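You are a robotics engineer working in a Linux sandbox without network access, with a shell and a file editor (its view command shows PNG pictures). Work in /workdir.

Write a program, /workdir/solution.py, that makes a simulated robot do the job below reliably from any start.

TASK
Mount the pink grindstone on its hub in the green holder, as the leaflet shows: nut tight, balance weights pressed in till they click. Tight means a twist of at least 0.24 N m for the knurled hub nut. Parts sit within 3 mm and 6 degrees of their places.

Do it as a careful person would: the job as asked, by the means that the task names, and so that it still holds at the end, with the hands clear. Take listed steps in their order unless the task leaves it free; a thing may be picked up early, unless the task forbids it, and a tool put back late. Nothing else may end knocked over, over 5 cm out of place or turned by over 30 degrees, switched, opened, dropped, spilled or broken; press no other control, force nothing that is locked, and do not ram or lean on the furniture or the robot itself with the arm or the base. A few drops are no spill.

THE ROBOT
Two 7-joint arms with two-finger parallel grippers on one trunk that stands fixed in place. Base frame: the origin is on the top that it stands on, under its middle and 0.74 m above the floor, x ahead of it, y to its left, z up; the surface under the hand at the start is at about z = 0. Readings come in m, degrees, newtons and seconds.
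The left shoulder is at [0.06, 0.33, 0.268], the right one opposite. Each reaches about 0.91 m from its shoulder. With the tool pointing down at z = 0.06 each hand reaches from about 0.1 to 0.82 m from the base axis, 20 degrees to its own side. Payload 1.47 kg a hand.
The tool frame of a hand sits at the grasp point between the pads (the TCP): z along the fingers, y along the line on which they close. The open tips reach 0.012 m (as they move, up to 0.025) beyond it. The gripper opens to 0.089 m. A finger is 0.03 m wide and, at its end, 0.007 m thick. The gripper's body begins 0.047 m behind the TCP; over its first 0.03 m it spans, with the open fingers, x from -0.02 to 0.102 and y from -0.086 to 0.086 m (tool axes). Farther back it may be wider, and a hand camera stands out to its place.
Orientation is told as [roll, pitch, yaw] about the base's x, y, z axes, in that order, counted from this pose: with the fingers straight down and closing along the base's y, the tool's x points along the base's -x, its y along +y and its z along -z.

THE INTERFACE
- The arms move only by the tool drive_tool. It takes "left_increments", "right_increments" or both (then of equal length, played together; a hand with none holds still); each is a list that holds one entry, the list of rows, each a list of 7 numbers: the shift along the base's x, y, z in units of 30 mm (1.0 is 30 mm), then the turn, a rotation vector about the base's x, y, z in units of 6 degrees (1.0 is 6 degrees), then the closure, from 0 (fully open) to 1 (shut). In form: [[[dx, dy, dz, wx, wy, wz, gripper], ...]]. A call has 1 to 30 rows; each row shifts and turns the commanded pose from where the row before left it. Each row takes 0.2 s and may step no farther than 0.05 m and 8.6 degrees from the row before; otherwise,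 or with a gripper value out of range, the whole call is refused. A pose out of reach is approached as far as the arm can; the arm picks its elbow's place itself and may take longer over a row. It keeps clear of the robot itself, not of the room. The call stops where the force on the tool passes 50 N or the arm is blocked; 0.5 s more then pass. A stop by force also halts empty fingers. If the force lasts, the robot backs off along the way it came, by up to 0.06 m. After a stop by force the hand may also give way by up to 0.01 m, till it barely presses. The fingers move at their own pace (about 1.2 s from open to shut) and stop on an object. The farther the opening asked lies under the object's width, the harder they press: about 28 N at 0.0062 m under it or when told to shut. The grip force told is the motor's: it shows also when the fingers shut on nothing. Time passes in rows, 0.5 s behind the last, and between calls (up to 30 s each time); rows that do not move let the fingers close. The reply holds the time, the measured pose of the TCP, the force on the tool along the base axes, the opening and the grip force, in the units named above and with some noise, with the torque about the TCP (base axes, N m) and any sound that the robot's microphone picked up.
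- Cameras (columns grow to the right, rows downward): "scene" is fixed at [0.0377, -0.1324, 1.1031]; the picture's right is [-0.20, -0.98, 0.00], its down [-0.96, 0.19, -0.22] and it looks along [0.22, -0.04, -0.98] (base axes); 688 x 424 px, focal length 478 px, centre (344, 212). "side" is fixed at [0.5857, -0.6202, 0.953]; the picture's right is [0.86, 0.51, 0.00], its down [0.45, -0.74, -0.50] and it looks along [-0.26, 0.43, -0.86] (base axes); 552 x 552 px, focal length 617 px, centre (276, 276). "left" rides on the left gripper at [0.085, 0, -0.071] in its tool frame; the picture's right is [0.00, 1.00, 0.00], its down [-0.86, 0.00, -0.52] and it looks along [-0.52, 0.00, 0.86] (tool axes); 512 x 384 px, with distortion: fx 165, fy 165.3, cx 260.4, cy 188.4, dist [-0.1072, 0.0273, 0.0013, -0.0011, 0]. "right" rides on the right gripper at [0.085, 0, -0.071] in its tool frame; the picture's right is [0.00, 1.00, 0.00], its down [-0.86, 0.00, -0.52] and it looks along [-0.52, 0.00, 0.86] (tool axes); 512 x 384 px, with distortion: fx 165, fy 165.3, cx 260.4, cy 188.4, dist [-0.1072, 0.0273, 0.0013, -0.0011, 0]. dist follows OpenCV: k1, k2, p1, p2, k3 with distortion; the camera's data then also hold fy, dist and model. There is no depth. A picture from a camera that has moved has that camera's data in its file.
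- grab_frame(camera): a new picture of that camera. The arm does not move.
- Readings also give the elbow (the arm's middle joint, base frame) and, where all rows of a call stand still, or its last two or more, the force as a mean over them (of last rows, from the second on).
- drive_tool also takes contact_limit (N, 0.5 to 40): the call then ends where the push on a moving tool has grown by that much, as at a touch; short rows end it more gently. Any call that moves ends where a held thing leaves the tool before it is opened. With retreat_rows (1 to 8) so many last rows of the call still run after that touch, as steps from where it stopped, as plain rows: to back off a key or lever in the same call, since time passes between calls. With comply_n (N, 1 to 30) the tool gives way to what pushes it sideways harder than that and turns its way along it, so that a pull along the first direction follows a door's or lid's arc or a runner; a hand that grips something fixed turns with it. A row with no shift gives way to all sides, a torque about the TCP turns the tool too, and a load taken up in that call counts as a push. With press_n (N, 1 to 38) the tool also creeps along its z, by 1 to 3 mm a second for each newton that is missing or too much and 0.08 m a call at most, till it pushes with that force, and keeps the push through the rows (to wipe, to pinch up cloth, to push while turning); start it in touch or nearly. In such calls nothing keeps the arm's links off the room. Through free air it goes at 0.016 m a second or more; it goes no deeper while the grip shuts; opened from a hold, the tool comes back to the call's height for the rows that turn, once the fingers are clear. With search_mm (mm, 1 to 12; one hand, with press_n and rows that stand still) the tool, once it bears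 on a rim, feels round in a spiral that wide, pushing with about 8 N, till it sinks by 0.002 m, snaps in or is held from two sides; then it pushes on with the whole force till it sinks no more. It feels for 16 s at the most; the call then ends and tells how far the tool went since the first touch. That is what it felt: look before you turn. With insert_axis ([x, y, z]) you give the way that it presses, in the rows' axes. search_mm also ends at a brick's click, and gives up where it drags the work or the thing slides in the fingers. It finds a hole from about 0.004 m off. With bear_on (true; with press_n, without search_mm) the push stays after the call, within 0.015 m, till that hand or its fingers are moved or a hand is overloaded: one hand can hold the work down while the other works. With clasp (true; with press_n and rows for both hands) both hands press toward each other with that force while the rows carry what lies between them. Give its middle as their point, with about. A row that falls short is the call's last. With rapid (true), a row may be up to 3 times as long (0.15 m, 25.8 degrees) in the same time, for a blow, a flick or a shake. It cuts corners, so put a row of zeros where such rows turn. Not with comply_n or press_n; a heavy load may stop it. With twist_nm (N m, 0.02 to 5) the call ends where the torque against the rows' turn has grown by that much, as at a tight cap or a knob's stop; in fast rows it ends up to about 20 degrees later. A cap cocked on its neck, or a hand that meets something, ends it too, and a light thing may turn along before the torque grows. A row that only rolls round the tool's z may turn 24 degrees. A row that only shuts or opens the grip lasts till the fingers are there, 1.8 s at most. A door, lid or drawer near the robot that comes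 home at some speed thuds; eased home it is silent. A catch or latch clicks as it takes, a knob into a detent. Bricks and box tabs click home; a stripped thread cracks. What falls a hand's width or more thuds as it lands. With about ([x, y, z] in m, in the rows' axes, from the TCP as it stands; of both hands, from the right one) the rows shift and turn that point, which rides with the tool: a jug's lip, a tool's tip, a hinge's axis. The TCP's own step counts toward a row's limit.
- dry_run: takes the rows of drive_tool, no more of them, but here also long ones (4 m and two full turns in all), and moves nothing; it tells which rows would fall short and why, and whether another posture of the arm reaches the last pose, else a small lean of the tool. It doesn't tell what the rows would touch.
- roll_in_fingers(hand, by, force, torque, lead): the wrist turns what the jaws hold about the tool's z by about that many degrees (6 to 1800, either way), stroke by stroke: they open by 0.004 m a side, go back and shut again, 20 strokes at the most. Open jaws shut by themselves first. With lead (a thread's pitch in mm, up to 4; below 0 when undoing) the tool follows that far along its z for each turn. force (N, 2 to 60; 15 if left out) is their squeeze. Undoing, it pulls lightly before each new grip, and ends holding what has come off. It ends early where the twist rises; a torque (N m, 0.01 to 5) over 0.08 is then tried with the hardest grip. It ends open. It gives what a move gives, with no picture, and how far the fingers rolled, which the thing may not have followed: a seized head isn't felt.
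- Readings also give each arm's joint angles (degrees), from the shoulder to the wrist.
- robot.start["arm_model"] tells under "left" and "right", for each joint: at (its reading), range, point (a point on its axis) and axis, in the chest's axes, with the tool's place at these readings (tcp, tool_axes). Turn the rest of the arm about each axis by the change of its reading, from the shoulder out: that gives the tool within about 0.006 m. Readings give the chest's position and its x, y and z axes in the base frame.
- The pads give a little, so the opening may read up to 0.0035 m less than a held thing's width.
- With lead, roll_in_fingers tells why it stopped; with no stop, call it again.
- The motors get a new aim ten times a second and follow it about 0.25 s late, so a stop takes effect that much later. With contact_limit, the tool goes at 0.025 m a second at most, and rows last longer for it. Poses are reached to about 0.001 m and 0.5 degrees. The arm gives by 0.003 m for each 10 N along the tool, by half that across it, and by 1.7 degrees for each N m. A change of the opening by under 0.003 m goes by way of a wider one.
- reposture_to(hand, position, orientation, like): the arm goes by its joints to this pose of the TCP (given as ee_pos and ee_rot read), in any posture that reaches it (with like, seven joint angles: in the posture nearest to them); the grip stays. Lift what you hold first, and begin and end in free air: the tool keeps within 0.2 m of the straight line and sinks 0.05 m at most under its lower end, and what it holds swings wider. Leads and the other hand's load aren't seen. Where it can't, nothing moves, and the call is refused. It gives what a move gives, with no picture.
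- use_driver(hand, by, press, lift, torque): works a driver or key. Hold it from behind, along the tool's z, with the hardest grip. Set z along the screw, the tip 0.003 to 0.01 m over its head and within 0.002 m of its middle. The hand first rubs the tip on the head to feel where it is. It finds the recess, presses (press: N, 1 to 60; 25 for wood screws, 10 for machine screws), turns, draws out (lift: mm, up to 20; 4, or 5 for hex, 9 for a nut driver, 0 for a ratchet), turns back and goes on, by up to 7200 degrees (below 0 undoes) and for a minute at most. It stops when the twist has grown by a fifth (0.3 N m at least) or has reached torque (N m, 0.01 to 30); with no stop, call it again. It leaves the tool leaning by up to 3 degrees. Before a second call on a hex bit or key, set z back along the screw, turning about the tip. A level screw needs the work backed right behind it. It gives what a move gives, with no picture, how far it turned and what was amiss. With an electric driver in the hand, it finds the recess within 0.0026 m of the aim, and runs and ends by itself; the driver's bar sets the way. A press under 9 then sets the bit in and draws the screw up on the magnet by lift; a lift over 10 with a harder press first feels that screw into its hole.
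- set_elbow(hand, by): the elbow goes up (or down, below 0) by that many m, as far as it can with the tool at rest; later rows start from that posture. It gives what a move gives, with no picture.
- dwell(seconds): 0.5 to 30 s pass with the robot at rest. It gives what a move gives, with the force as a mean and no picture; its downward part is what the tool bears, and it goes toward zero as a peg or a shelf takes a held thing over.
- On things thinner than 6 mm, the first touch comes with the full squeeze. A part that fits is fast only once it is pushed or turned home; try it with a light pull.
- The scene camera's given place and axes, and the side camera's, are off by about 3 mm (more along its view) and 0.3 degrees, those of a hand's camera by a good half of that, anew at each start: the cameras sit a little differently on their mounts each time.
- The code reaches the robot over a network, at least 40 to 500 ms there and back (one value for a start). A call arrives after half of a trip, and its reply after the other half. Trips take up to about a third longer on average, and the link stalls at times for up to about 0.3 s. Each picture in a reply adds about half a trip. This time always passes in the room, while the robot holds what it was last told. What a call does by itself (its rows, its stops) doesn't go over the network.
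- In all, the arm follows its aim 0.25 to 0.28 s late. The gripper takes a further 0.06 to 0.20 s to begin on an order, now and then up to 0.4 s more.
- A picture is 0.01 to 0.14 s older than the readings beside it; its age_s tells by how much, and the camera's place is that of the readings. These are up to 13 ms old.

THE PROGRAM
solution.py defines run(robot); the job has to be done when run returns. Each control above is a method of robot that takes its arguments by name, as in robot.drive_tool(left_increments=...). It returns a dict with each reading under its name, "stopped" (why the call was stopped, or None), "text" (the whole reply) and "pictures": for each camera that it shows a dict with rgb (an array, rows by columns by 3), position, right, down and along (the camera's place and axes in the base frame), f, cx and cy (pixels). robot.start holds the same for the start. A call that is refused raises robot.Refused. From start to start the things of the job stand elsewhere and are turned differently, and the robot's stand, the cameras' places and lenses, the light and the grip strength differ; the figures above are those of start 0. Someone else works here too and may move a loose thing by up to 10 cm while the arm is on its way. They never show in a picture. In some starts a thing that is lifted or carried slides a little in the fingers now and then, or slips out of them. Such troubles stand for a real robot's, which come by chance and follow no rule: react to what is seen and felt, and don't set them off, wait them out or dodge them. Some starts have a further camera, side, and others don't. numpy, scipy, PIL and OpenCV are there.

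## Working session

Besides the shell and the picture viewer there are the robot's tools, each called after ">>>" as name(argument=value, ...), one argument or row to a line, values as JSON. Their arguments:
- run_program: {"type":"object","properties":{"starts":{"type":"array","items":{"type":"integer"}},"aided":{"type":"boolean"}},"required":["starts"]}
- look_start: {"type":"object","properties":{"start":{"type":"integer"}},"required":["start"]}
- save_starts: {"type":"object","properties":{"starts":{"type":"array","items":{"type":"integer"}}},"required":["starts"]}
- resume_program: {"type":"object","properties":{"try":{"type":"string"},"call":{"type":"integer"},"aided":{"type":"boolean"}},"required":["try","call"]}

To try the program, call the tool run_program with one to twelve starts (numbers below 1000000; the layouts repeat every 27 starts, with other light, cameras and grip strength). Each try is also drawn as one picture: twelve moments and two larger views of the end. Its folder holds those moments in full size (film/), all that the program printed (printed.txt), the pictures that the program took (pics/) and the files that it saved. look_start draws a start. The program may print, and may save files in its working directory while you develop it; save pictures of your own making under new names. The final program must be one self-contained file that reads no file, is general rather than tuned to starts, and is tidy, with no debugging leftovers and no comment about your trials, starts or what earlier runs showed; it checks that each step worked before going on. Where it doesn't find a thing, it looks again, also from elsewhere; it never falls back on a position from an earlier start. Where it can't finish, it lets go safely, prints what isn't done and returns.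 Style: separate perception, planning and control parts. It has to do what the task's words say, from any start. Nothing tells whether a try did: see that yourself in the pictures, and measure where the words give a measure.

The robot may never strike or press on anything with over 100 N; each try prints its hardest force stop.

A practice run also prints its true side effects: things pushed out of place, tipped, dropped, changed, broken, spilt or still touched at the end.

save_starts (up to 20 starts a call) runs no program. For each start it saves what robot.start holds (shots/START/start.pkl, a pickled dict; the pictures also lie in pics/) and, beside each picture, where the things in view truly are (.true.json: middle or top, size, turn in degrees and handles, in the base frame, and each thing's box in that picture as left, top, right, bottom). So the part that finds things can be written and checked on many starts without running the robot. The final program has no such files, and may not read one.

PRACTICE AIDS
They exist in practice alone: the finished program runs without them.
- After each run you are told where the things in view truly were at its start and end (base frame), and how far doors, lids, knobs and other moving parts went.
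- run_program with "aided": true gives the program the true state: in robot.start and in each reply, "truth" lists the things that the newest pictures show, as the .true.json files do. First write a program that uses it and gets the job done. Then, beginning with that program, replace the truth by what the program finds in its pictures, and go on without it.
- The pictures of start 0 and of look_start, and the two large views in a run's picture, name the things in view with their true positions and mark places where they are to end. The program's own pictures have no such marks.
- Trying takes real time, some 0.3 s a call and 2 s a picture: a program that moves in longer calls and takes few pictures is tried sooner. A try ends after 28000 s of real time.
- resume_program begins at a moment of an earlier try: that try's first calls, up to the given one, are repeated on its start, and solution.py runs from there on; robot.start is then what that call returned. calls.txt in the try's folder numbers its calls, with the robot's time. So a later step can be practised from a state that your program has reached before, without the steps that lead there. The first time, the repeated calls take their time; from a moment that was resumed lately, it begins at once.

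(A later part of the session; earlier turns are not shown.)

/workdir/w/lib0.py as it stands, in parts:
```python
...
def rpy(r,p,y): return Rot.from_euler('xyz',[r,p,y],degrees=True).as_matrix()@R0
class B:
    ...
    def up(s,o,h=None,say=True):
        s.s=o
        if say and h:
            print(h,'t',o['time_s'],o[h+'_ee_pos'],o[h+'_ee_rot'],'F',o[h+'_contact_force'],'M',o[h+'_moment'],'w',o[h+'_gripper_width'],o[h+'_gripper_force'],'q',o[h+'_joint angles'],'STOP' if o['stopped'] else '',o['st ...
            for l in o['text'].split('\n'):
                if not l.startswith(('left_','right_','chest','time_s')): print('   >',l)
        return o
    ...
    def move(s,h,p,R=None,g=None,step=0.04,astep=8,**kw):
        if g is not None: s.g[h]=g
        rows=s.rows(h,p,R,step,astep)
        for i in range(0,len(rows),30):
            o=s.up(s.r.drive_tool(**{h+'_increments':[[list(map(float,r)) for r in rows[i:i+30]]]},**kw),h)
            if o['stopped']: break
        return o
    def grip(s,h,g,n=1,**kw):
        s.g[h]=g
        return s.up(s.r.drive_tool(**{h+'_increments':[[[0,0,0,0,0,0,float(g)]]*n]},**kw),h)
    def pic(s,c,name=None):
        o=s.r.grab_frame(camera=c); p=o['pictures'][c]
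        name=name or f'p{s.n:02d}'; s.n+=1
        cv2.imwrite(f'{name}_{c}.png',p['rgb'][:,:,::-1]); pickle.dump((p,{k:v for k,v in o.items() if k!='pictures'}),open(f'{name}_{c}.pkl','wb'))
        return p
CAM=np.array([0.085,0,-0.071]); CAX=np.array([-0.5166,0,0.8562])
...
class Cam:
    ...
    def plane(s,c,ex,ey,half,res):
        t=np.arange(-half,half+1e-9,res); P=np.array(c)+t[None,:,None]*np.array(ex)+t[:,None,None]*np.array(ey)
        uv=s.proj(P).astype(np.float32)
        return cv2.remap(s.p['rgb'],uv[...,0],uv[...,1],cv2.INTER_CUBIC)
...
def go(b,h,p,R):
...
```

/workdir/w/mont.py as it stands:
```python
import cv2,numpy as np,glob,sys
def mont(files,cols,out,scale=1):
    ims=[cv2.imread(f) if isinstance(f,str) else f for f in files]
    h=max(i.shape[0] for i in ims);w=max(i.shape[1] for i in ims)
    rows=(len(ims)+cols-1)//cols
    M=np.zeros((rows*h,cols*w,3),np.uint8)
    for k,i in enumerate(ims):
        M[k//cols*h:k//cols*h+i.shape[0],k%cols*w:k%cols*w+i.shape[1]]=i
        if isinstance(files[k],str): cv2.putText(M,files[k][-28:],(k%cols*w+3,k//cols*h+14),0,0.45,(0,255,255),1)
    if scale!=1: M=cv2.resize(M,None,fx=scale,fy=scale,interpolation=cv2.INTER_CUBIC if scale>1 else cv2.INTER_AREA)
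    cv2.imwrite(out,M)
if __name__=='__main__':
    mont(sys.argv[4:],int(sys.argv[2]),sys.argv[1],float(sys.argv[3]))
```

View /workdir/w/a.png

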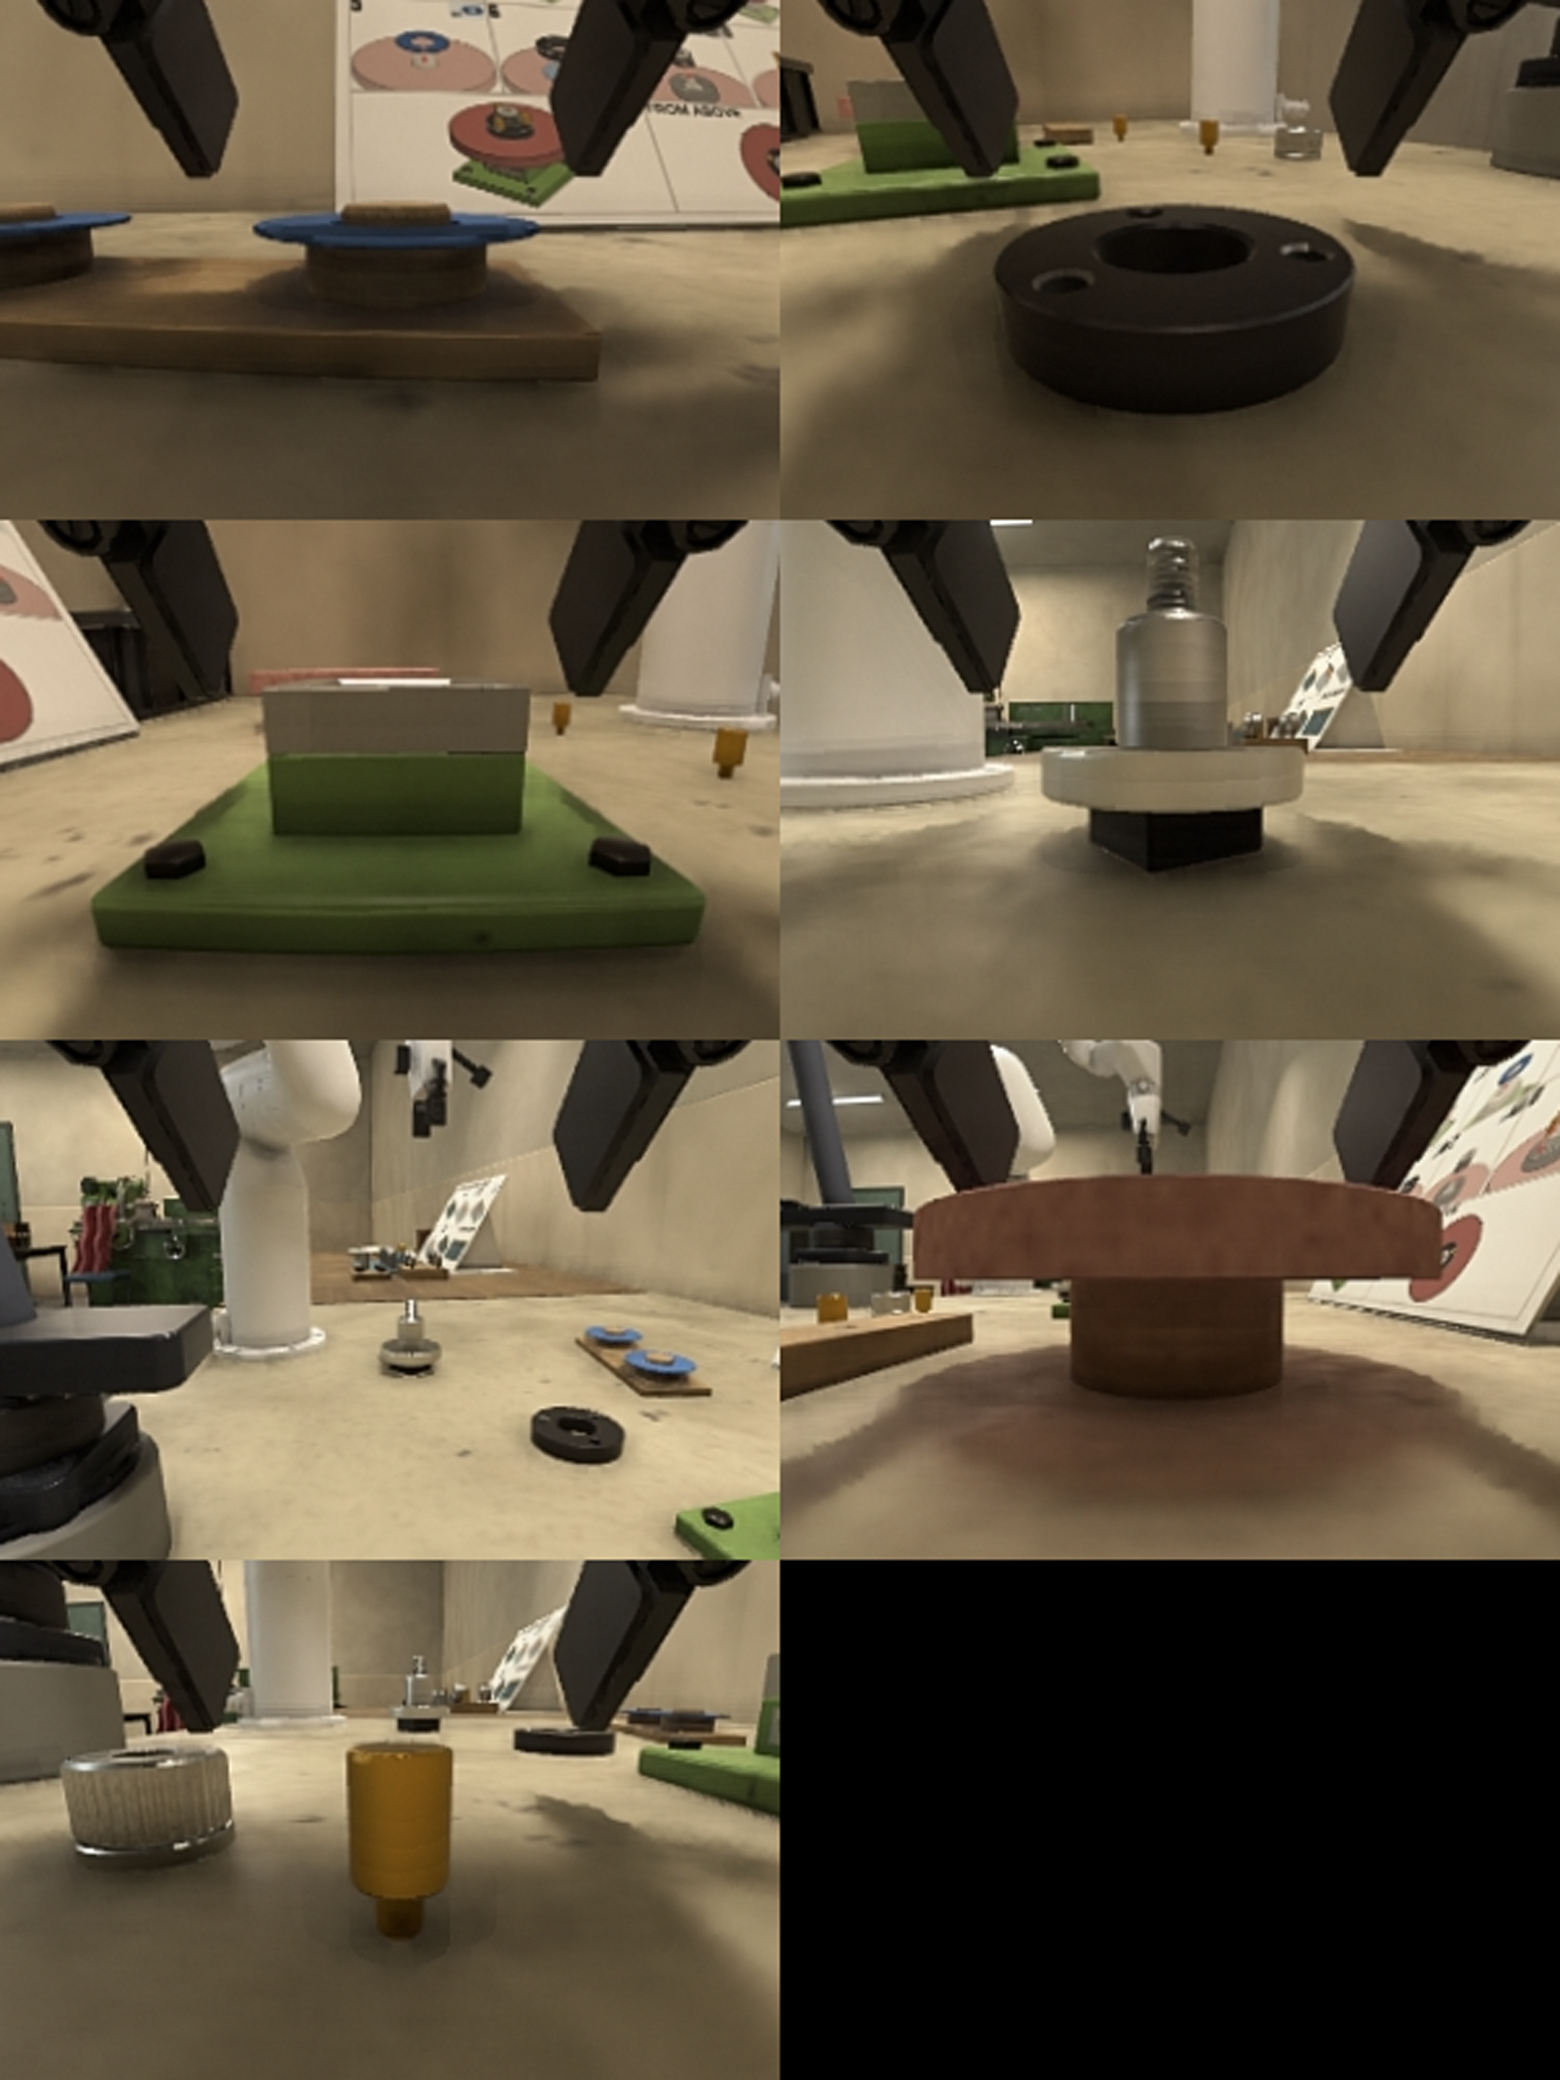

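View /workdir/w/b.png

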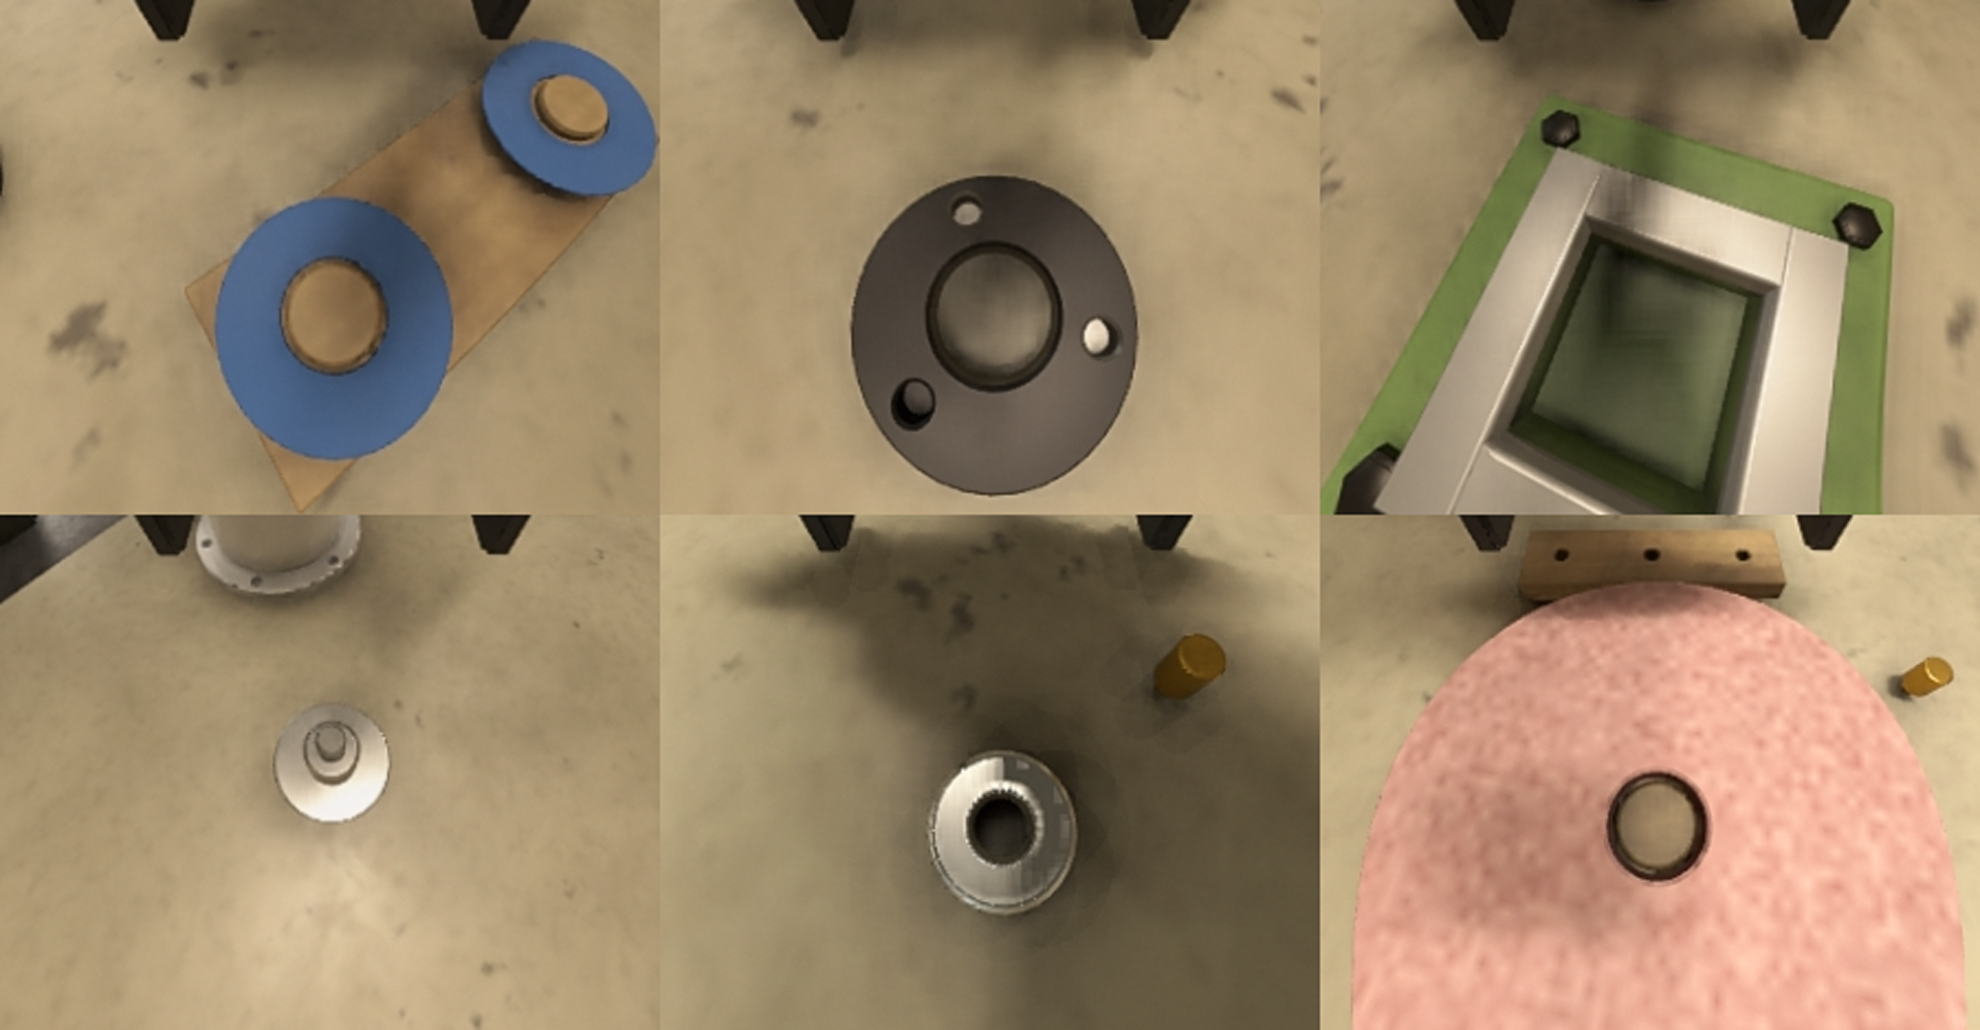

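```bash
cd /workdir/w; cat > meas.py <<'E'
from lib0 import *
from mont import mont
def grid(im,half,res,step=0.005):
    im=np.ascontiguousarray(im[:,:,::-1]); ov=im.copy(); n=im.shape[0]
    for k in range(-int(half/step),int(half/step)+1):
        x=int(round((k*step+half)/res)); col=(0,0,255) if k==0 else (255,255,0)
        cv2.line(ov,(x,0),(x,n),col,1);cv2.line(ov,(0,x),(n,x),col,1)
    im=cv2.addWeighted(im,0.75,ov,0.25,0)
    for k in range(-int(half/step),int(half/step)+1):
        x=int(round((k*step+half)/res))
        if k%2==0:
            cv2.putText(im,str(int(round(k*step*1000))),(x-8,12),0,0.4,(0,255,255),1);cv2.putText(im,str(int(round(-k*step*1000))),(0,x+4),0,0.4,(0,255,255),1)
    return im
def load(f): return Cam(pickle.load(open(f,'rb'))[0])
def side(f,c,half):
    cam=load(f); d=np.array(c)-cam.o; d[2]=0; d/=np.linalg.norm(d); ex=np.cross(d,[0,0,1])
    return grid(cam.plane(c,ex,[0,0,-1],half,half/320),half,half/320)
def top(f,c,half,yaw=0):
    cam=load(f); a=np.radians(yaw)
    return grid(cam.plane(c,[np.cos(a),np.sin(a),0],[np.sin(a),-np.cos(a),0],half,half/320),half,half/320)
if __name__=='__main__':
    D='../runs/004_start10/'
    mont([side(D+'hubside_right.pkl',[0.203,0.226,0.03],0.045),side(D+'wside_right.pkl',[0.179,-0.137,0.01],0.02),side(D+'wside_right.pkl',[0.13,-0.104,0.01],0.02),
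    top(D+'flangetop_left.pkl',[0.279,0.067,0.012],0.035),top(D+'blottop_left.pkl',[0.41,0.142,0.022],0.035),top(D+'nuttop_right.pkl',[0.13,-0.104,0.019],0.02),
    top(D+'wheeltop_right.pkl',[0.369,-0.309,0.046],0.02),top(D+'holdtop_left.pkl',[0.33,-0.068,0.04],0.04),top(D+'hubside_right.pkl',[0.203,0.226,0.0],0.04,-147)],3,'a.png')
E
python3 meas.py
```

```text
(no output)
```

View /workdir/w/a.png

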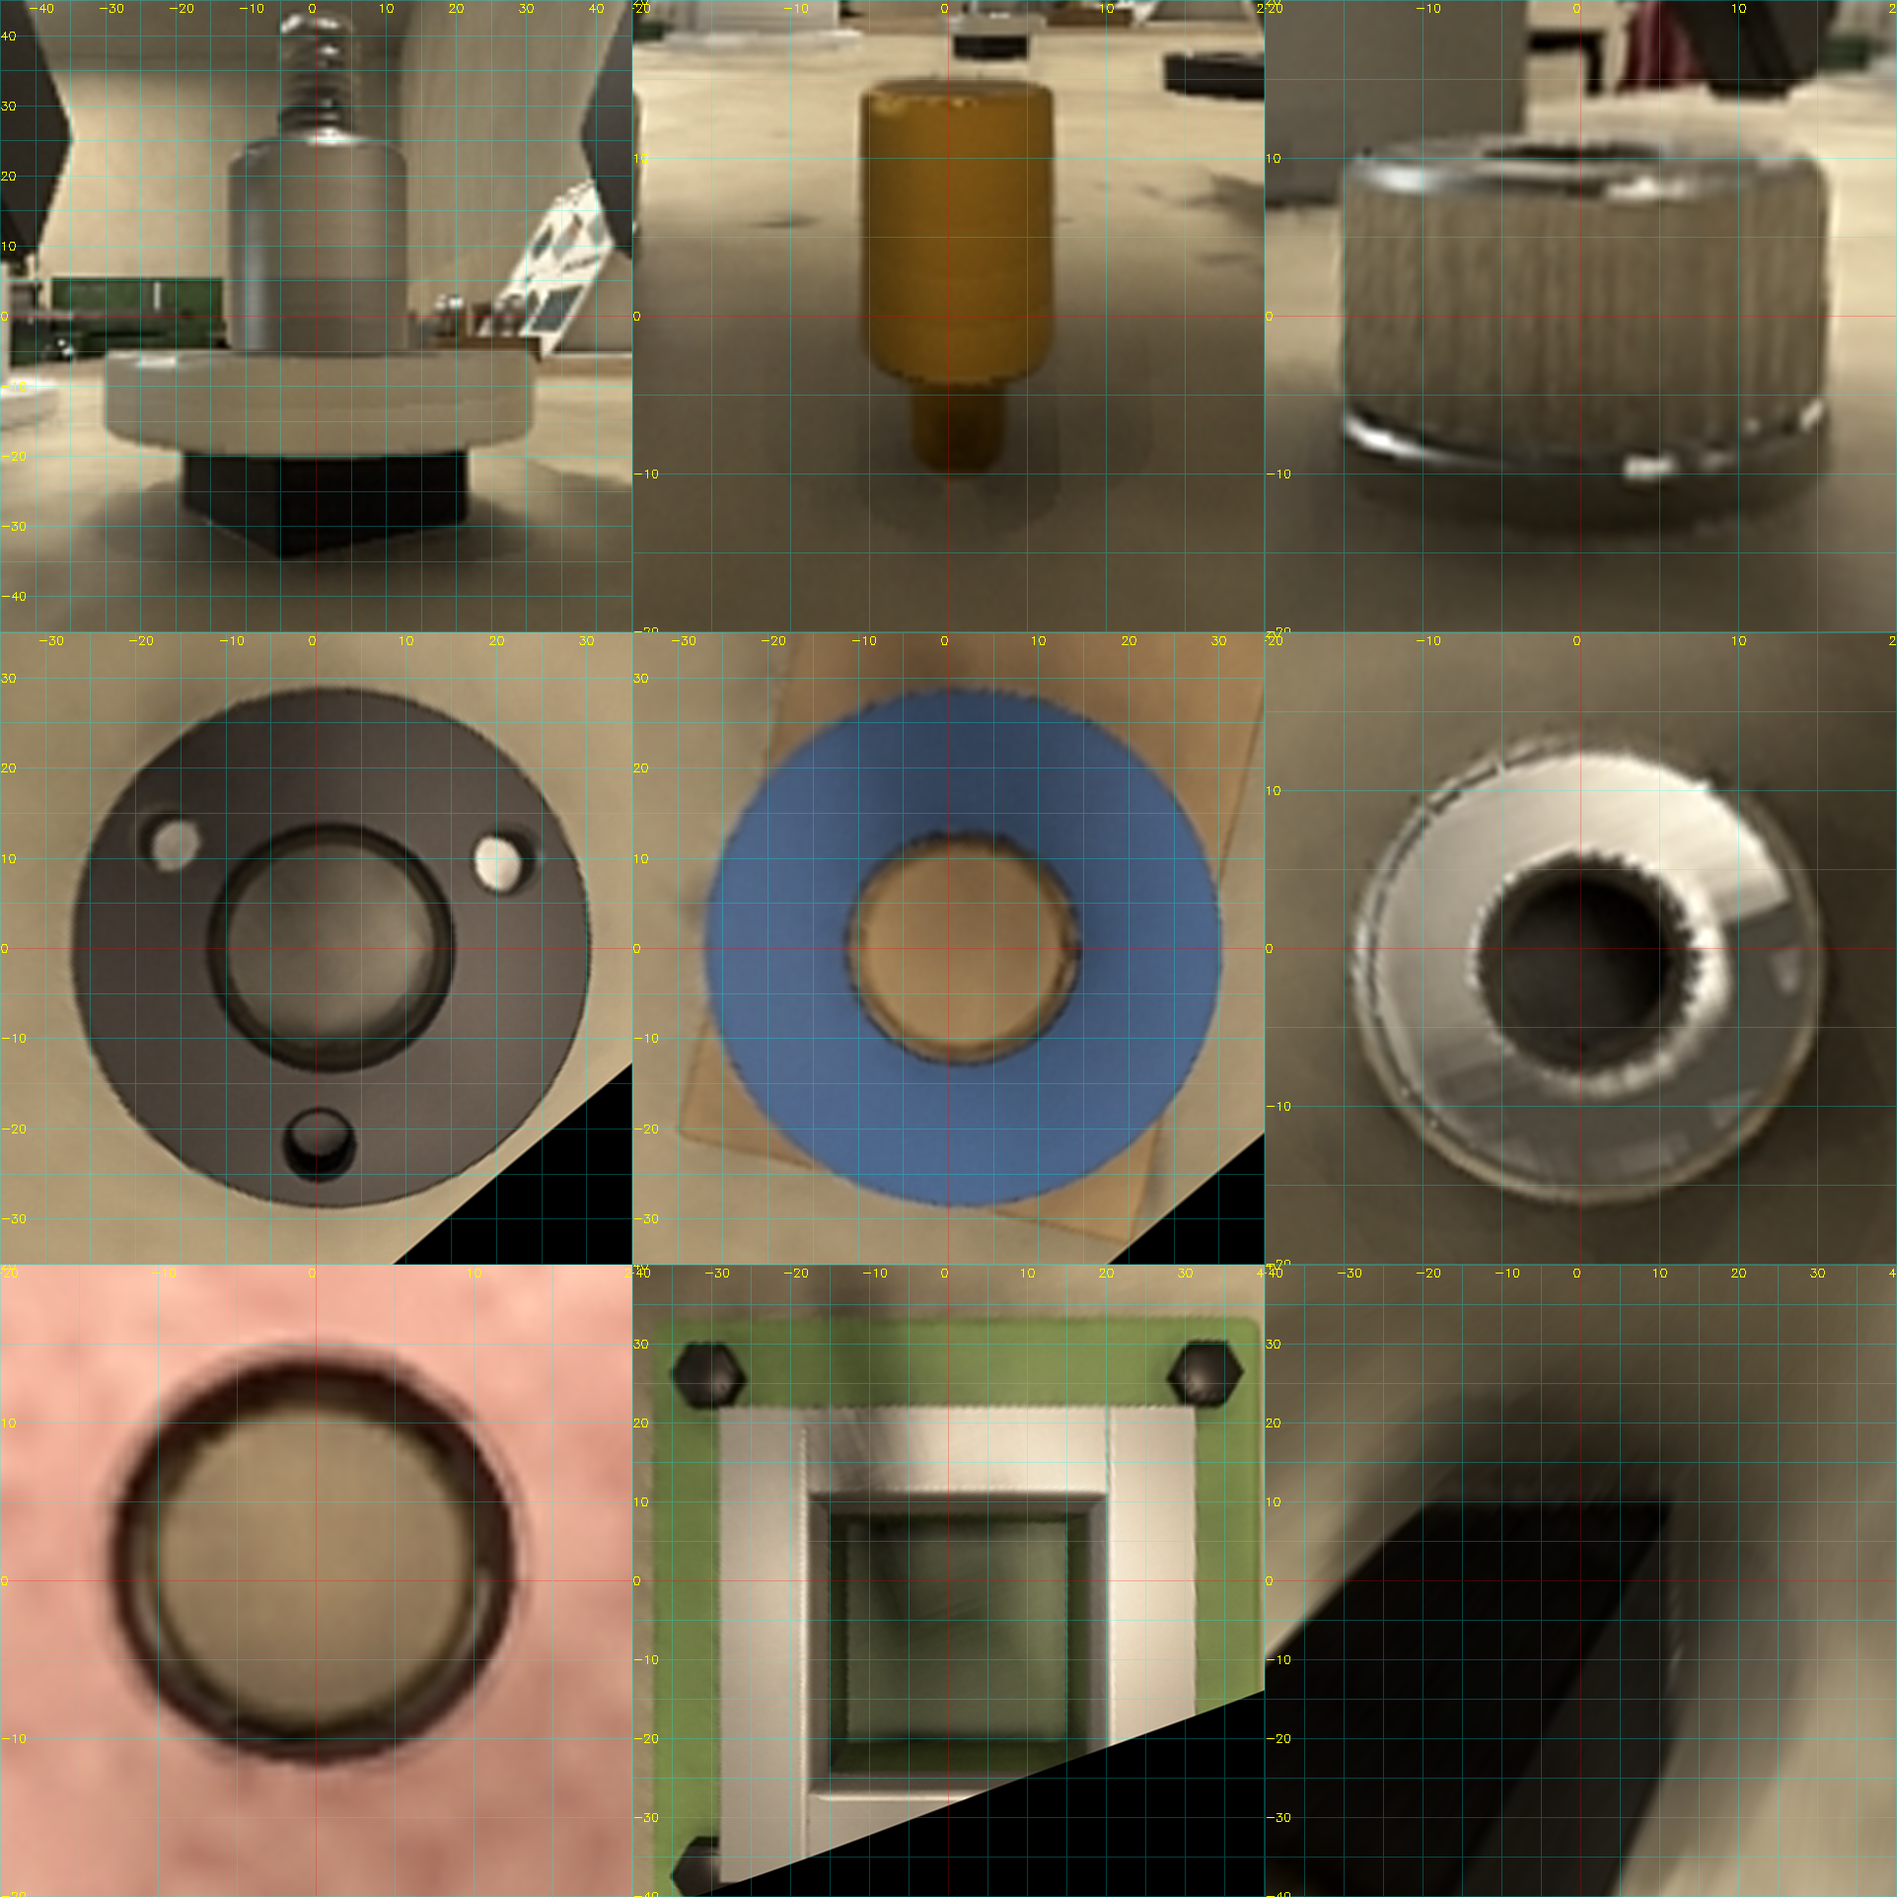

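```bash
cd /workdir; cat > w/e3.py <<'E'
def run(robot):
    b=B(robot)
    def raw(h,d,n=1,w=(0,0,0),**kw):
        return b.up(robot.drive_tool(**{h+'_increments':[[[*(np.array(d)/n/0.03),*(np.array(w)/n/6),b.g[h]]]*n]},**kw),h)
    go(b,'left',[0.33,0.05,0.2],rpy(0,0,180))
    R=rpy(0,-59,90)
    go(b,'right',np.array([0.33,-0.14,0.25])-R@CAM,R)
    b.pic('right','gy_open')
    b.grip('left',1); b.pic('right','gy_shut')
    go(b,'left',[0.33,0.06,0.2],rpy(0,0,-90)); b.pic('right','gx_shut')
    for g in (0.8,0.6,0.4,0.2,0):
        b.grip('left',g); 
        if g in (0.6,0): b.pic('right',f'gx_{g}')
    b.grip('left',1)
    go(b,'left',[0.33,0.05,0.2],rpy(0,0,180))
    b.move('left',[0.33,-0.06,0.32]) if 0 else None
    R=rpy(0,-59,90)
    go(b,'right',np.array([0.33,-0.3,0.3])-R@CAM,R); b.pic('right','arm')
    go(b,'right',[0.3,-0.55,0.25],rpy(0,0,150))
    go(b,'left',[0.25,-0.03,0.1],rpy(0,0,120))
    for i in range(3): raw('left',[0,0,0])
    raw('left',[0,0,-0.065],2)
    for i in range(3): raw('left',[0,0,0])
    for g in (1,0.87,0.66,0.35,0):
        b.grip('left',g)
        raw('left',[0,0,-0.03],15,contact_limit=3)
        raw('left',[0,0,0],3)
        raw('left',[0,0,0.008],1)
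    raw('left',[0,0,0.06],2); b.grip('left',1)
    b.move('left',[0.306,-0.075,0.08],rpy(0,0,90))
    raw('left',[0,0,-0.03],15,contact_limit=3);raw('left',[0,0,0],3);raw('left',[0,0,0.01],1)
    b.move('left',[0.331,-0.075,0.08],rpy(0,0,90))
    raw('left',[0,0,-0.06],20,contact_limit=3);raw('left',[0,0,0],3)
    b.move('left',[0.331,-0.075,0.055],rpy(0,0,90))
    for s in (1,-1):
        raw('left',[s*0.03,0,0],20,contact_limit=3);raw('left',[0,0,0],3);raw('left',[-s*0.005,0,0],1)
    raw('left',[0,0,0.06],2); b.grip('left',0)
    for yaw in (0,90,180,270):
        R=rpy(0,15,yaw+20); go(b,'left',np.array([0.331,-0.075,0.19])-R@CAM,R); b.pic('left',f'hold{yaw}')
E
cat w/lib0.py w/e3.py > solution.py
```

```text
(no output)
```

>>> run_program(
  starts=[10],
  aided=true,
)

```text
start 10: the program ran to its end; ended at 111 s after 73 calls; force stops 0; side effects: none; picture: runs/005_start10/film.png
truly, at the start (base frame, m): wheel hub middle [0.203, 0.226, 0.035], turned -147.0 degrees; blue card blotter middle [0.433, 0.235, 0.021], turned -104.0 degrees; pink grindstone middle [0.369, -0.309, 0.038], turned -99.0 degrees; blue card blotter middle [0.41, 0.142, 0.021], turned -104.0 degrees; outer flange middle [0.279, 0.067, 0.006], turned -123.0 degrees; knurled hub nut middle [0.13, -0.104, 0.01], turned -11.0 degrees; brass balance weight middle [0.21, -0.262, 0.012], turned 159.0 degrees; brass balance weight middle [0.32, -0.198, 0.012], turned -134.0 degrees; brass balance weight middle [0.179, -0.137, 0.012], turned -69.0 degrees; leaflet middle [0.634, -0.068, 0.133], turned -94.0 degrees; wheel rest middle [0.369, -0.309, 0.019], turned -99.0 degrees; blotter board middle [0.422, 0.189, 0.013], turned -104.0 degrees; weight block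 middle [0.255, -0.31, 0.007], turned -90.0 degrees
truly, at the end (base frame, m): wheel hub middle [0.203, 0.226, 0.035], turned -147.0 degrees; blue card blotter middle [0.433, 0.235, 0.021], turned -104.0 degrees; pink grindstone middle [0.369, -0.309, 0.038], turned -99.0 degrees; blue card blotter middle [0.41, 0.142, 0.021], turned -104.0 degrees; outer flange middle [0.279, 0.067, 0.006], turned -123.0 degrees; knurled hub nut middle [0.13, -0.104, 0.01], turned -11.0 degrees; brass balance weight middle [0.21, -0.262, 0.012], turned 159.0 degrees; brass balance weight middle [0.32, -0.198, 0.012], turned -134.0 degrees; brass balance weight middle [0.179, -0.137, 0.012], turned -69.0 degrees; wheel rest middle [0.369, -0.309, 0.019], turned -99.0 degrees; weight block middle [0.255, -0.31, 0.007], turned -90.0 degrees; leaflet middle [0.634, -0.068, 0.133], turned -94.0 degrees; blotter board middle [0.422, 0.189, 0.013], turned -104.0 degrees; black crate middle [0.67, -0.485, 0.052], turned -87.0 degrees
 [52.7, 18.3, 3.9, 124.9, -2.1, 36.7, -32.0]  
   > left joints allow a turn about the tool's z of: [180.0, -250.0]
left t 92.3 [0.3277, -0.0751, 0.0554] [-0.1, 0.1, 89.8] F [1.0, -0.1, 0.8] M [0.03, 0.0, 0.02] w 0.0 20.1 q [52.6, 18.3, 4.0, 124.9, -2.1, 36.8, -32.1] STOP stopped in row 3 (left hand): the force on the tool changed by as much as was asked; the commanded pose now lies on the row's line, as far along as the tool got
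   > left joints allow a turn about the tool's z of: [180.0, -250.0]
   > stopped in row 3 (left hand): the force on the tool changed by as much as was asked; the commanded pose now lies on the row's line, as far along as the tool got
left t 93.7 [0.3277, -0.075, 0.0554] [-0.1, 0.1, 89.8] F [0.6, -0.1, 0.5] M [-0.04, -0.03, -0.01] w 0.0 20.6 q [52.6, 18.3, 4.0, 124.9, -2.1, 36.8, -32.1]  
   > left joints allow a turn about the tool's z of: [180.0, -250.0]
left t 94.7 [0.3317, -0.0755, 0.0554] [0.0, 0.1, 89.8] F [-1.6, -0.6, 3.0] M [0.04, 0.07, 0.03] w 0.0 20.1 q [52.2, 18.7, 3.9, 124.2, -2.0, 37.0, -32.6]  
   > left joints allow a turn about the tool's z of: [180.0, -250.0]
left t 95.8 [0.3324, -0.0747, 0.1152] [-0.1, 0.1, 89.8] F [0.3, 0.4, 0.4] M [-0.01, 0.04, -0.01] w 0.0 20.2 q [51.4, 11.8, 4.7, 122.3, -1.3, 45.8, -33.2]  
   > left joints allow a turn about the tool's z of: [150.0, -210.0]
left t 98.0 [0.3319, -0.0751, 0.1151] [0.0, 0.1, 89.8] F [0.3, -0.4, 0.5] M [-0.01, -0.01, 0.02] w 0.0889 0.0 q [51.5, 11.8, 4.8, 122.2, -1.3, 45.9, -33.1]  
   > left joints allow a turn about the tool's z of: [150.0, -210.0]
go left [ 0.391 -0.053  0.099] [  44.   21.    0.  112.   16.   55. -126.] 0
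left t 100.8 [0.3911, -0.0529, 0.0994] [0.0, 15.1, 20.0] F [1.0, -0.5, -0.6] M [-0.03, 0.02, 0.03] w 0.0889 0.1 q [40.2, 20.9, 4.1, 111.7, 14.8, 55.2, -125.2]  
go left [ 0.309 -0.015  0.099] [ 54.  -3.  -0. 149.  12.  20. -27.] 0
left t 104.1 [0.3092, -0.0153, 0.0995] [0.0, 14.9, 109.9] F [-0.3, 0.0, -0.5] M [-0.02, -0.03, -0.04] w 0.0889 0.0 q [52.0, -2.7, 1.9, 149.1, 12.4, 19.7, -27.3]  
go left [ 0.271 -0.097  0.099] [ 69.  12.  -1. 126. -22.  44. 105.] 0
left t 108.1 [0.2712, -0.0964, 0.0994] [0.0, 15.0, -159.8] F [0.1, 0.8, 0.3] M [0.01, -0.03, 0.04] w 0.0889 0.1 q [65.9, 12.0, 3.0, 125.7, -22.5, 44.5, 105.6]  
go left [ 0.353 -0.135  0.099] [ 59.  34.  -0.  89.  -3.  72. 170.] 0
left t 110.8 [0.3534, -0.1347, 0.0997] [0.2, 14.9, -69.7] F [0.9, 0.5, 0.9] M [-0.03, 0.0, 0.0] w 0.0889 0.1 q [59.4, 34.5, -0.6, 88.7, -2.8, 71.5, 170.4]
```

```bash
cd /workdir; d=$(ls -d runs/* | tail -1); grep -v "^   >" $d/printed.txt | sed 's/ q \[[^]]*\]//' | cut -c1-170
```

```text
go left [0.33 0.05 0.2 ] [ 46. -14.   0. 136.  -0.  58.  46.] 0
left t 4.5 [0.3301, 0.0503, 0.1995] [0.2, 0.0, -179.9] F [-0.2, 0.2, 0.3] M [0.01, -0.01, 0.01] w 0.0889 0.1  
go right [ 0.33  -0.035  0.286] [ 28. -33.  -2. 154.  71.  53.  73.] 0
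right t 9.6 [0.3304, -0.0349, 0.2864] [-0.1, -58.9, 89.8] F [0.1, 0.5, -0.1] M [-0.04, -0.03, 0.03] w 0.0887 0.1  
left t 12.2 [0.3303, 0.0502, 0.1994] [0.2, -0.1, -180.0] F [0.3, -0.1, 0.0] M [0.0, 0.03, 0.01] w 0.0 21.5  
go left [0.33 0.06 0.2 ] [ 45. -15.   0. 137.  -0.  58. 135.] 0
left t 15.4 [0.3303, 0.0599, 0.1995] [0.3, -0.1, -90.1] F [0.7, 0.7, 0.6] M [-0.01, 0.01, -0.02] w 0.0 20.7  
left t 17.2 [0.3303, 0.0598, 0.1995] [0.2, -0.1, -90.2] F [0.6, 0.5, 0.8] M [-0.01, -0.02, -0.01] w 0.018 0.1  
left t 18.6 [0.3303, 0.0599, 0.1994] [0.2, -0.1, -90.2] F [-0.1, -0.7, 0.0] M [-0.03, 0.0, 0.02] w 0.036 0.1  
left t 20.5 [0.3303, 0.0599, 0.1994] [0.2, -0.1, -90.2] F [-0.6, -0.7, 0.2] M [0.01, -0.01, 0.03] w 0.0532 0.0  
left t 21.9 [0.3303, 0.0599, 0.1995] [0.2, -0.1, -90.2] F [-0.5, 0.1, 1.4] M [0.01, 0.0, -0.02] w 0.0709 0.1  
left t 23.3 [0.3303, 0.0599, 0.1995] [0.2, -0.1, -90.2] F [-0.3, 0.2, 0.3] M [-0.01, 0.0, 0.02] w 0.0887 0.1  
left t 25.9 [0.3301, 0.0601, 0.1994] [0.2, -0.1, -90.2] F [-0.3, -0.1, 0.5] M [0.03, -0.03, -0.02] w 0.0002 22.6  
go left [0.33 0.05 0.2 ] [ 46. -14.   0. 136.  -0.  58.  46.] 0
left t 28.6 [0.3302, 0.05, 0.1994] [0.0, 0.0, 179.9] F [-0.1, -0.6, 0.1] M [-0.01, -0.02, 0.02] w 0.0002 22.3  
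go right [ 0.33  -0.195  0.336] [-15. -38.  -1. 147.  55.  93.  65.] 0
right t 30.4 [0.3302, -0.1958, 0.3361] [0.2, -59.2, 89.8] F [-0.5, 0.4, 0.5] M [0.03, -0.04, 0.04] w 0.0887 0.2  
go right [ 0.3  -0.55  0.25] [-43. -29.  -0. 141.  -0.  69. -13.] 0
right t 33.2 [0.3, -0.5499, 0.2499] [-0.2, 0.2, 149.9] F [0.1, 0.1, -0.6] M [-0.03, 0.01, 0.01] w 0.0887 0.1  
go left [ 0.25 -0.03  0.1 ] [ 62.  -0.   0. 140.  -0.  40.   2.] 0
left t 35.1 [0.25, -0.0302, 0.1001] [0.2, 0.0, 120.0] F [-0.7, -0.6, 0.5] M [0.0, 0.0, 0.0] w 0.0002 22.5  
left t 36.1 [0.2502, -0.03, 0.1003] [0.2, 0.1, 120.1] F [0.3, -1.1, 0.3] M [0.01, -0.03, 0.02] w 0.0002 22.8  
left t 37.1 [0.2502, -0.03, 0.1003] [0.2, 0.1, 120.1] F [0.4, 0.3, -0.2] M [-0.03, -0.02, -0.02] w 0.0002 22.9  
left t 38.1 [0.2502, -0.03, 0.1003] [0.2, 0.1, 120.1] F [-0.3, 0.7, 0.8] M [-0.01, 0.0, -0.01] w 0.0002 22.9  
left t 39.3 [0.2502, -0.031, 0.0341] [0.3, 0.0, 120.1] F [0.3, -0.9, -0.9] M [-0.01, -0.01, -0.02] w 0.0002 22.1  
left t 40.3 [0.25, -0.0309, 0.0342] [0.2, 0.1, 120.1] F [-0.3, -0.4, 0.0] M [-0.02, 0.0, 0.04] w 0.0002 22.6  
left t 41.2 [0.2501, -0.031, 0.0342] [0.2, 0.1, 120.1] F [-0.2, 0.0, -0.4] M [0.03, 0.01, 0.04] w 0.0002 22.7  
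left t 42.2 [0.2501, -0.031, 0.0342] [0.2, 0.1, 120.1] F [-1.1, 0.1, -0.9] M [-0.02, -0.03, -0.01] w 0.0002 22.8  
left t 43.2 [0.2501, -0.031, 0.0342] [0.2, 0.1, 120.1] F [0.1, 0.2, -0.7] M [-0.02, -0.03, -0.02] w 0.0002 22.4  
left t 45.5 [0.2502, -0.0304, 0.0245] [0.2, 0.1, 120.1] F [0.3, -0.4, 1.3] M [0.05, 0.02, 0.02] w 0.0002 23.1 STOP stopped in row 8 (left hand): the force on the tool cha
left t 46.9 [0.2502, -0.0304, 0.0245] [0.2, 0.1, 120.1] F [-0.4, -0.3, 1.1] M [0.01, 0.0, 0.01] w 0.0002 22.5  
left t 47.9 [0.2499, -0.0296, 0.0327] [0.2, 0.1, 120.1] F [0.6, -0.7, 0.3] M [-0.02, 0.03, 0.0] w 0.0002 22.7  
left t 49.3 [0.25, -0.0297, 0.0325] [0.2, 0.1, 120.1] F [-1.0, 0.3, 0.3] M [0.0, -0.01, -0.01] w 0.012 0.1  
left t 51.2 [0.25, -0.0299, 0.0252] [0.2, 0.1, 120.1] F [0.5, -0.5, 0.4] M [0.02, 0.03, 0.01] w 0.012 0.1 STOP stopped in row 5 (left hand): the force on the tool changed
left t 52.6 [0.25, -0.03, 0.0252] [0.2, 0.1, 120.1] F [0.5, 0.8, 0.1] M [-0.01, -0.01, -0.01] w 0.012 0.0  
left t 53.6 [0.25, -0.0298, 0.0329] [0.2, 0.1, 120.1] F [-0.7, 0.3, -0.5] M [-0.02, -0.01, 0.01] w 0.012 0.2  
left t 55.0 [0.2497, -0.03, 0.0328] [0.3, 0.1, 120.1] F [-2.2, -0.5, -0.8] M [-0.01, 0.1, -0.03] w 0.0296 0.0  
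left t 56.7 [0.25, -0.0301, 0.0287] [0.2, 0.1, 120.1] F [-1.4, -0.2, 0.6] M [-0.01, 0.05, -0.01] w 0.0298 0.1 STOP stopped in row 4 (left hand): the force on the tool cha
left t 58.1 [0.2499, -0.0301, 0.0288] [0.3, 0.1, 120.1] F [-2.0, 0.4, 0.1] M [-0.02, 0.02, 0.0] w 0.0295 0.0  
left t 59.1 [0.2502, -0.03, 0.037] [0.2, 0.2, 120.2] F [0.3, 0.3, 0.3] M [-0.01, -0.05, -0.03] w 0.0302 0.0  
left t 60.7 [0.2501, -0.03, 0.0369] [0.2, 0.2, 120.2] F [0.7, -0.3, 0.1] M [0.0, -0.02, -0.02] w 0.0579 0.0  
left t 62.2 [0.25, -0.0302, 0.0338] [0.2, 0.2, 120.2] F [0.1, 0.0, -0.5] M [-0.01, 0.02, 0.02] w 0.0579 0.0 STOP stopped in row 3 (left hand): the force on the tool chang
left t 63.5 [0.25, -0.0302, 0.0338] [0.2, 0.2, 120.2] F [1.2, -0.9, -0.6] M [-0.01, 0.01, 0.02] w 0.0579 0.0  
left t 64.5 [0.25, -0.0299, 0.0414] [0.2, 0.2, 120.2] F [0.1, 0.7, -0.7] M [0.03, 0.02, 0.02] w 0.0579 0.1  
left t 66.1 [0.25, -0.0299, 0.0413] [0.2, 0.2, 120.2] F [0.0, -0.2, 1.0] M [-0.01, 0.01, -0.02] w 0.0886 0.0  
left t 69.0 [0.2501, -0.0302, 0.024] [0.2, 0.2, 120.2] F [-0.5, 0.9, 0.8] M [0.0, -0.03, 0.07] w 0.0886 0.0 STOP stopped in row 11 (left hand): the force on the tool chan
left t 70.5 [0.2503, -0.0303, 0.0241] [0.2, 0.2, 120.2] F [-0.1, 0.5, 0.4] M [0.03, 0.02, 0.03] w 0.0886 0.1  
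left t 71.4 [0.2501, -0.0301, 0.0322] [0.2, 0.2, 120.2] F [0.3, 0.1, -0.4] M [0.01, -0.03, -0.02] w 0.0886 0.1  
left t 72.6 [0.2492, -0.0288, 0.0926] [0.0, 0.0, 120.1] F [0.5, -1.6, 0.0] M [-0.04, -0.01, -0.01] w 0.0886 0.0  
left t 74.8 [0.2495, -0.0298, 0.0922] [0.0, -0.1, 120.1] F [-0.4, 0.6, -0.2] M [0.0, 0.04, 0.01] w 0.0 20.5  
left t 76.5 [0.3073, -0.0759, 0.0795] [0.2, -0.2, 89.6] F [0.2, -0.8, -0.6] M [0.03, 0.03, 0.0] w 0.0 20.1  
left t 78.7 [0.306, -0.075, 0.0695] [0.2, -0.1, 89.8] F [0.2, 0.5, 0.5] M [0.01, -0.01, -0.02] w 0.0 21.0 STOP stopped in row 7 (left hand): the force on the tool changed
left t 80.0 [0.3061, -0.0751, 0.0695] [0.2, -0.1, 89.8] F [0.2, 1.0, 0.4] M [0.0, 0.02, -0.02] w 0.0 20.8  
left t 81.0 [0.306, -0.0753, 0.0798] [0.1, 0.1, 89.8] F [-0.7, 0.4, -0.6] M [-0.03, 0.0, -0.01] w 0.0 20.6  
left t 82.0 [0.3307, -0.0744, 0.0797] [0.1, 0.1, 90.1] F [0.3, -0.2, -0.6] M [0.02, 0.04, 0.01] w 0.0 20.0  
left t 84.8 [0.3312, -0.0751, 0.0556] [0.0, 0.1, 90.2] F [-0.1, 0.5, 0.8] M [-0.01, -0.01, 0.02] w 0.0 20.5 STOP stopped in row 10 (left hand): the force on the tool chan
left t 86.3 [0.3311, -0.0749, 0.0556] [0.0, 0.1, 90.2] F [-0.7, -0.3, 0.7] M [0.03, 0.0, -0.03] w 0.0 20.8  
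left t 87.3 [0.3311, -0.0749, 0.0556] [0.0, 0.1, 90.2] F [0.3, 0.7, 0.6] M [0.01, -0.03, 0.01] w 0.0 20.7  
left t 88.6 [0.3312, -0.0749, 0.0556] [0.0, 0.1, 90.2] F [-0.4, 0.0, -0.5] M [0.02, 0.01, 0.02] w 0.0 20.5 STOP stopped in row 3 (left hand): the force on the tool change
left t 90.0 [0.3312, -0.0751, 0.0556] [0.0, 0.1, 90.2] F [-0.2, 0.6, 3.0] M [0.05, 0.01, 0.01] w 0.0 20.1  
left t 91.0 [0.3277, -0.0751, 0.0554] [-0.1, 0.1, 89.8] F [2.2, -1.2, 1.6] M [0.04, 0.02, -0.01] w 0.0 20.4  
left t 92.3 [0.3277, -0.0751, 0.0554] [-0.1, 0.1, 89.8] F [1.0, -0.1, 0.8] M [0.03, 0.0, 0.02] w 0.0 20.1 STOP stopped in row 3 (left hand): the force on the tool changed
left t 93.7 [0.3277, -0.075, 0.0554] [-0.1, 0.1, 89.8] F [0.6, -0.1, 0.5] M [-0.04, -0.03, -0.01] w 0.0 20.6  
left t 94.7 [0.3317, -0.0755, 0.0554] [0.0, 0.1, 89.8] F [-1.6, -0.6, 3.0] M [0.04, 0.07, 0.03] w 0.0 20.1  
left t 95.8 [0.3324, -0.0747, 0.1152] [-0.1, 0.1, 89.8] F [0.3, 0.4, 0.4] M [-0.01, 0.04, -0.01] w 0.0 20.2  
left t 98.0 [0.3319, -0.0751, 0.1151] [0.0, 0.1, 89.8] F [0.3, -0.4, 0.5] M [-0.01, -0.01, 0.02] w 0.0889 0.0  
go left [ 0.391 -0.053  0.099] [  44.   21.    0.  112.   16.   55. -126.] 0
left t 100.8 [0.3911, -0.0529, 0.0994] [0.0, 15.1, 20.0] F [1.0, -0.5, -0.6] M [-0.03, 0.02, 0.03] w 0.0889 0.1  
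go left [ 0.309 -0.015  0.099] [ 54.  -3.  -0. 149.  12.  20. -27.] 0
left t 104.1 [0.3092, -0.0153, 0.0995] [0.0, 14.9, 109.9] F [-0.3, 0.0, -0.5] M [-0.02, -0.03, -0.04] w 0.0889 0.0  
go left [ 0.271 -0.097  0.099] [ 69.  12.  -1. 126. -22.  44. 105.] 0
left t 108.1 [0.2712, -0.0964, 0.0994] [0.0, 15.0, -159.8] F [0.1, 0.8, 0.3] M [0.01, -0.03, 0.04] w 0.0889 0.1  
go left [ 0.353 -0.135  0.099] [ 59.  34.  -0.  89.  -3.  72. 170.] 0
left t 110.8 [0.3534, -0.1347, 0.0997] [0.2, 14.9, -69.7] F [0.9, 0.5, 0.9] M [-0.03, 0.0, 0.0] w 0.0889 0.1  
```

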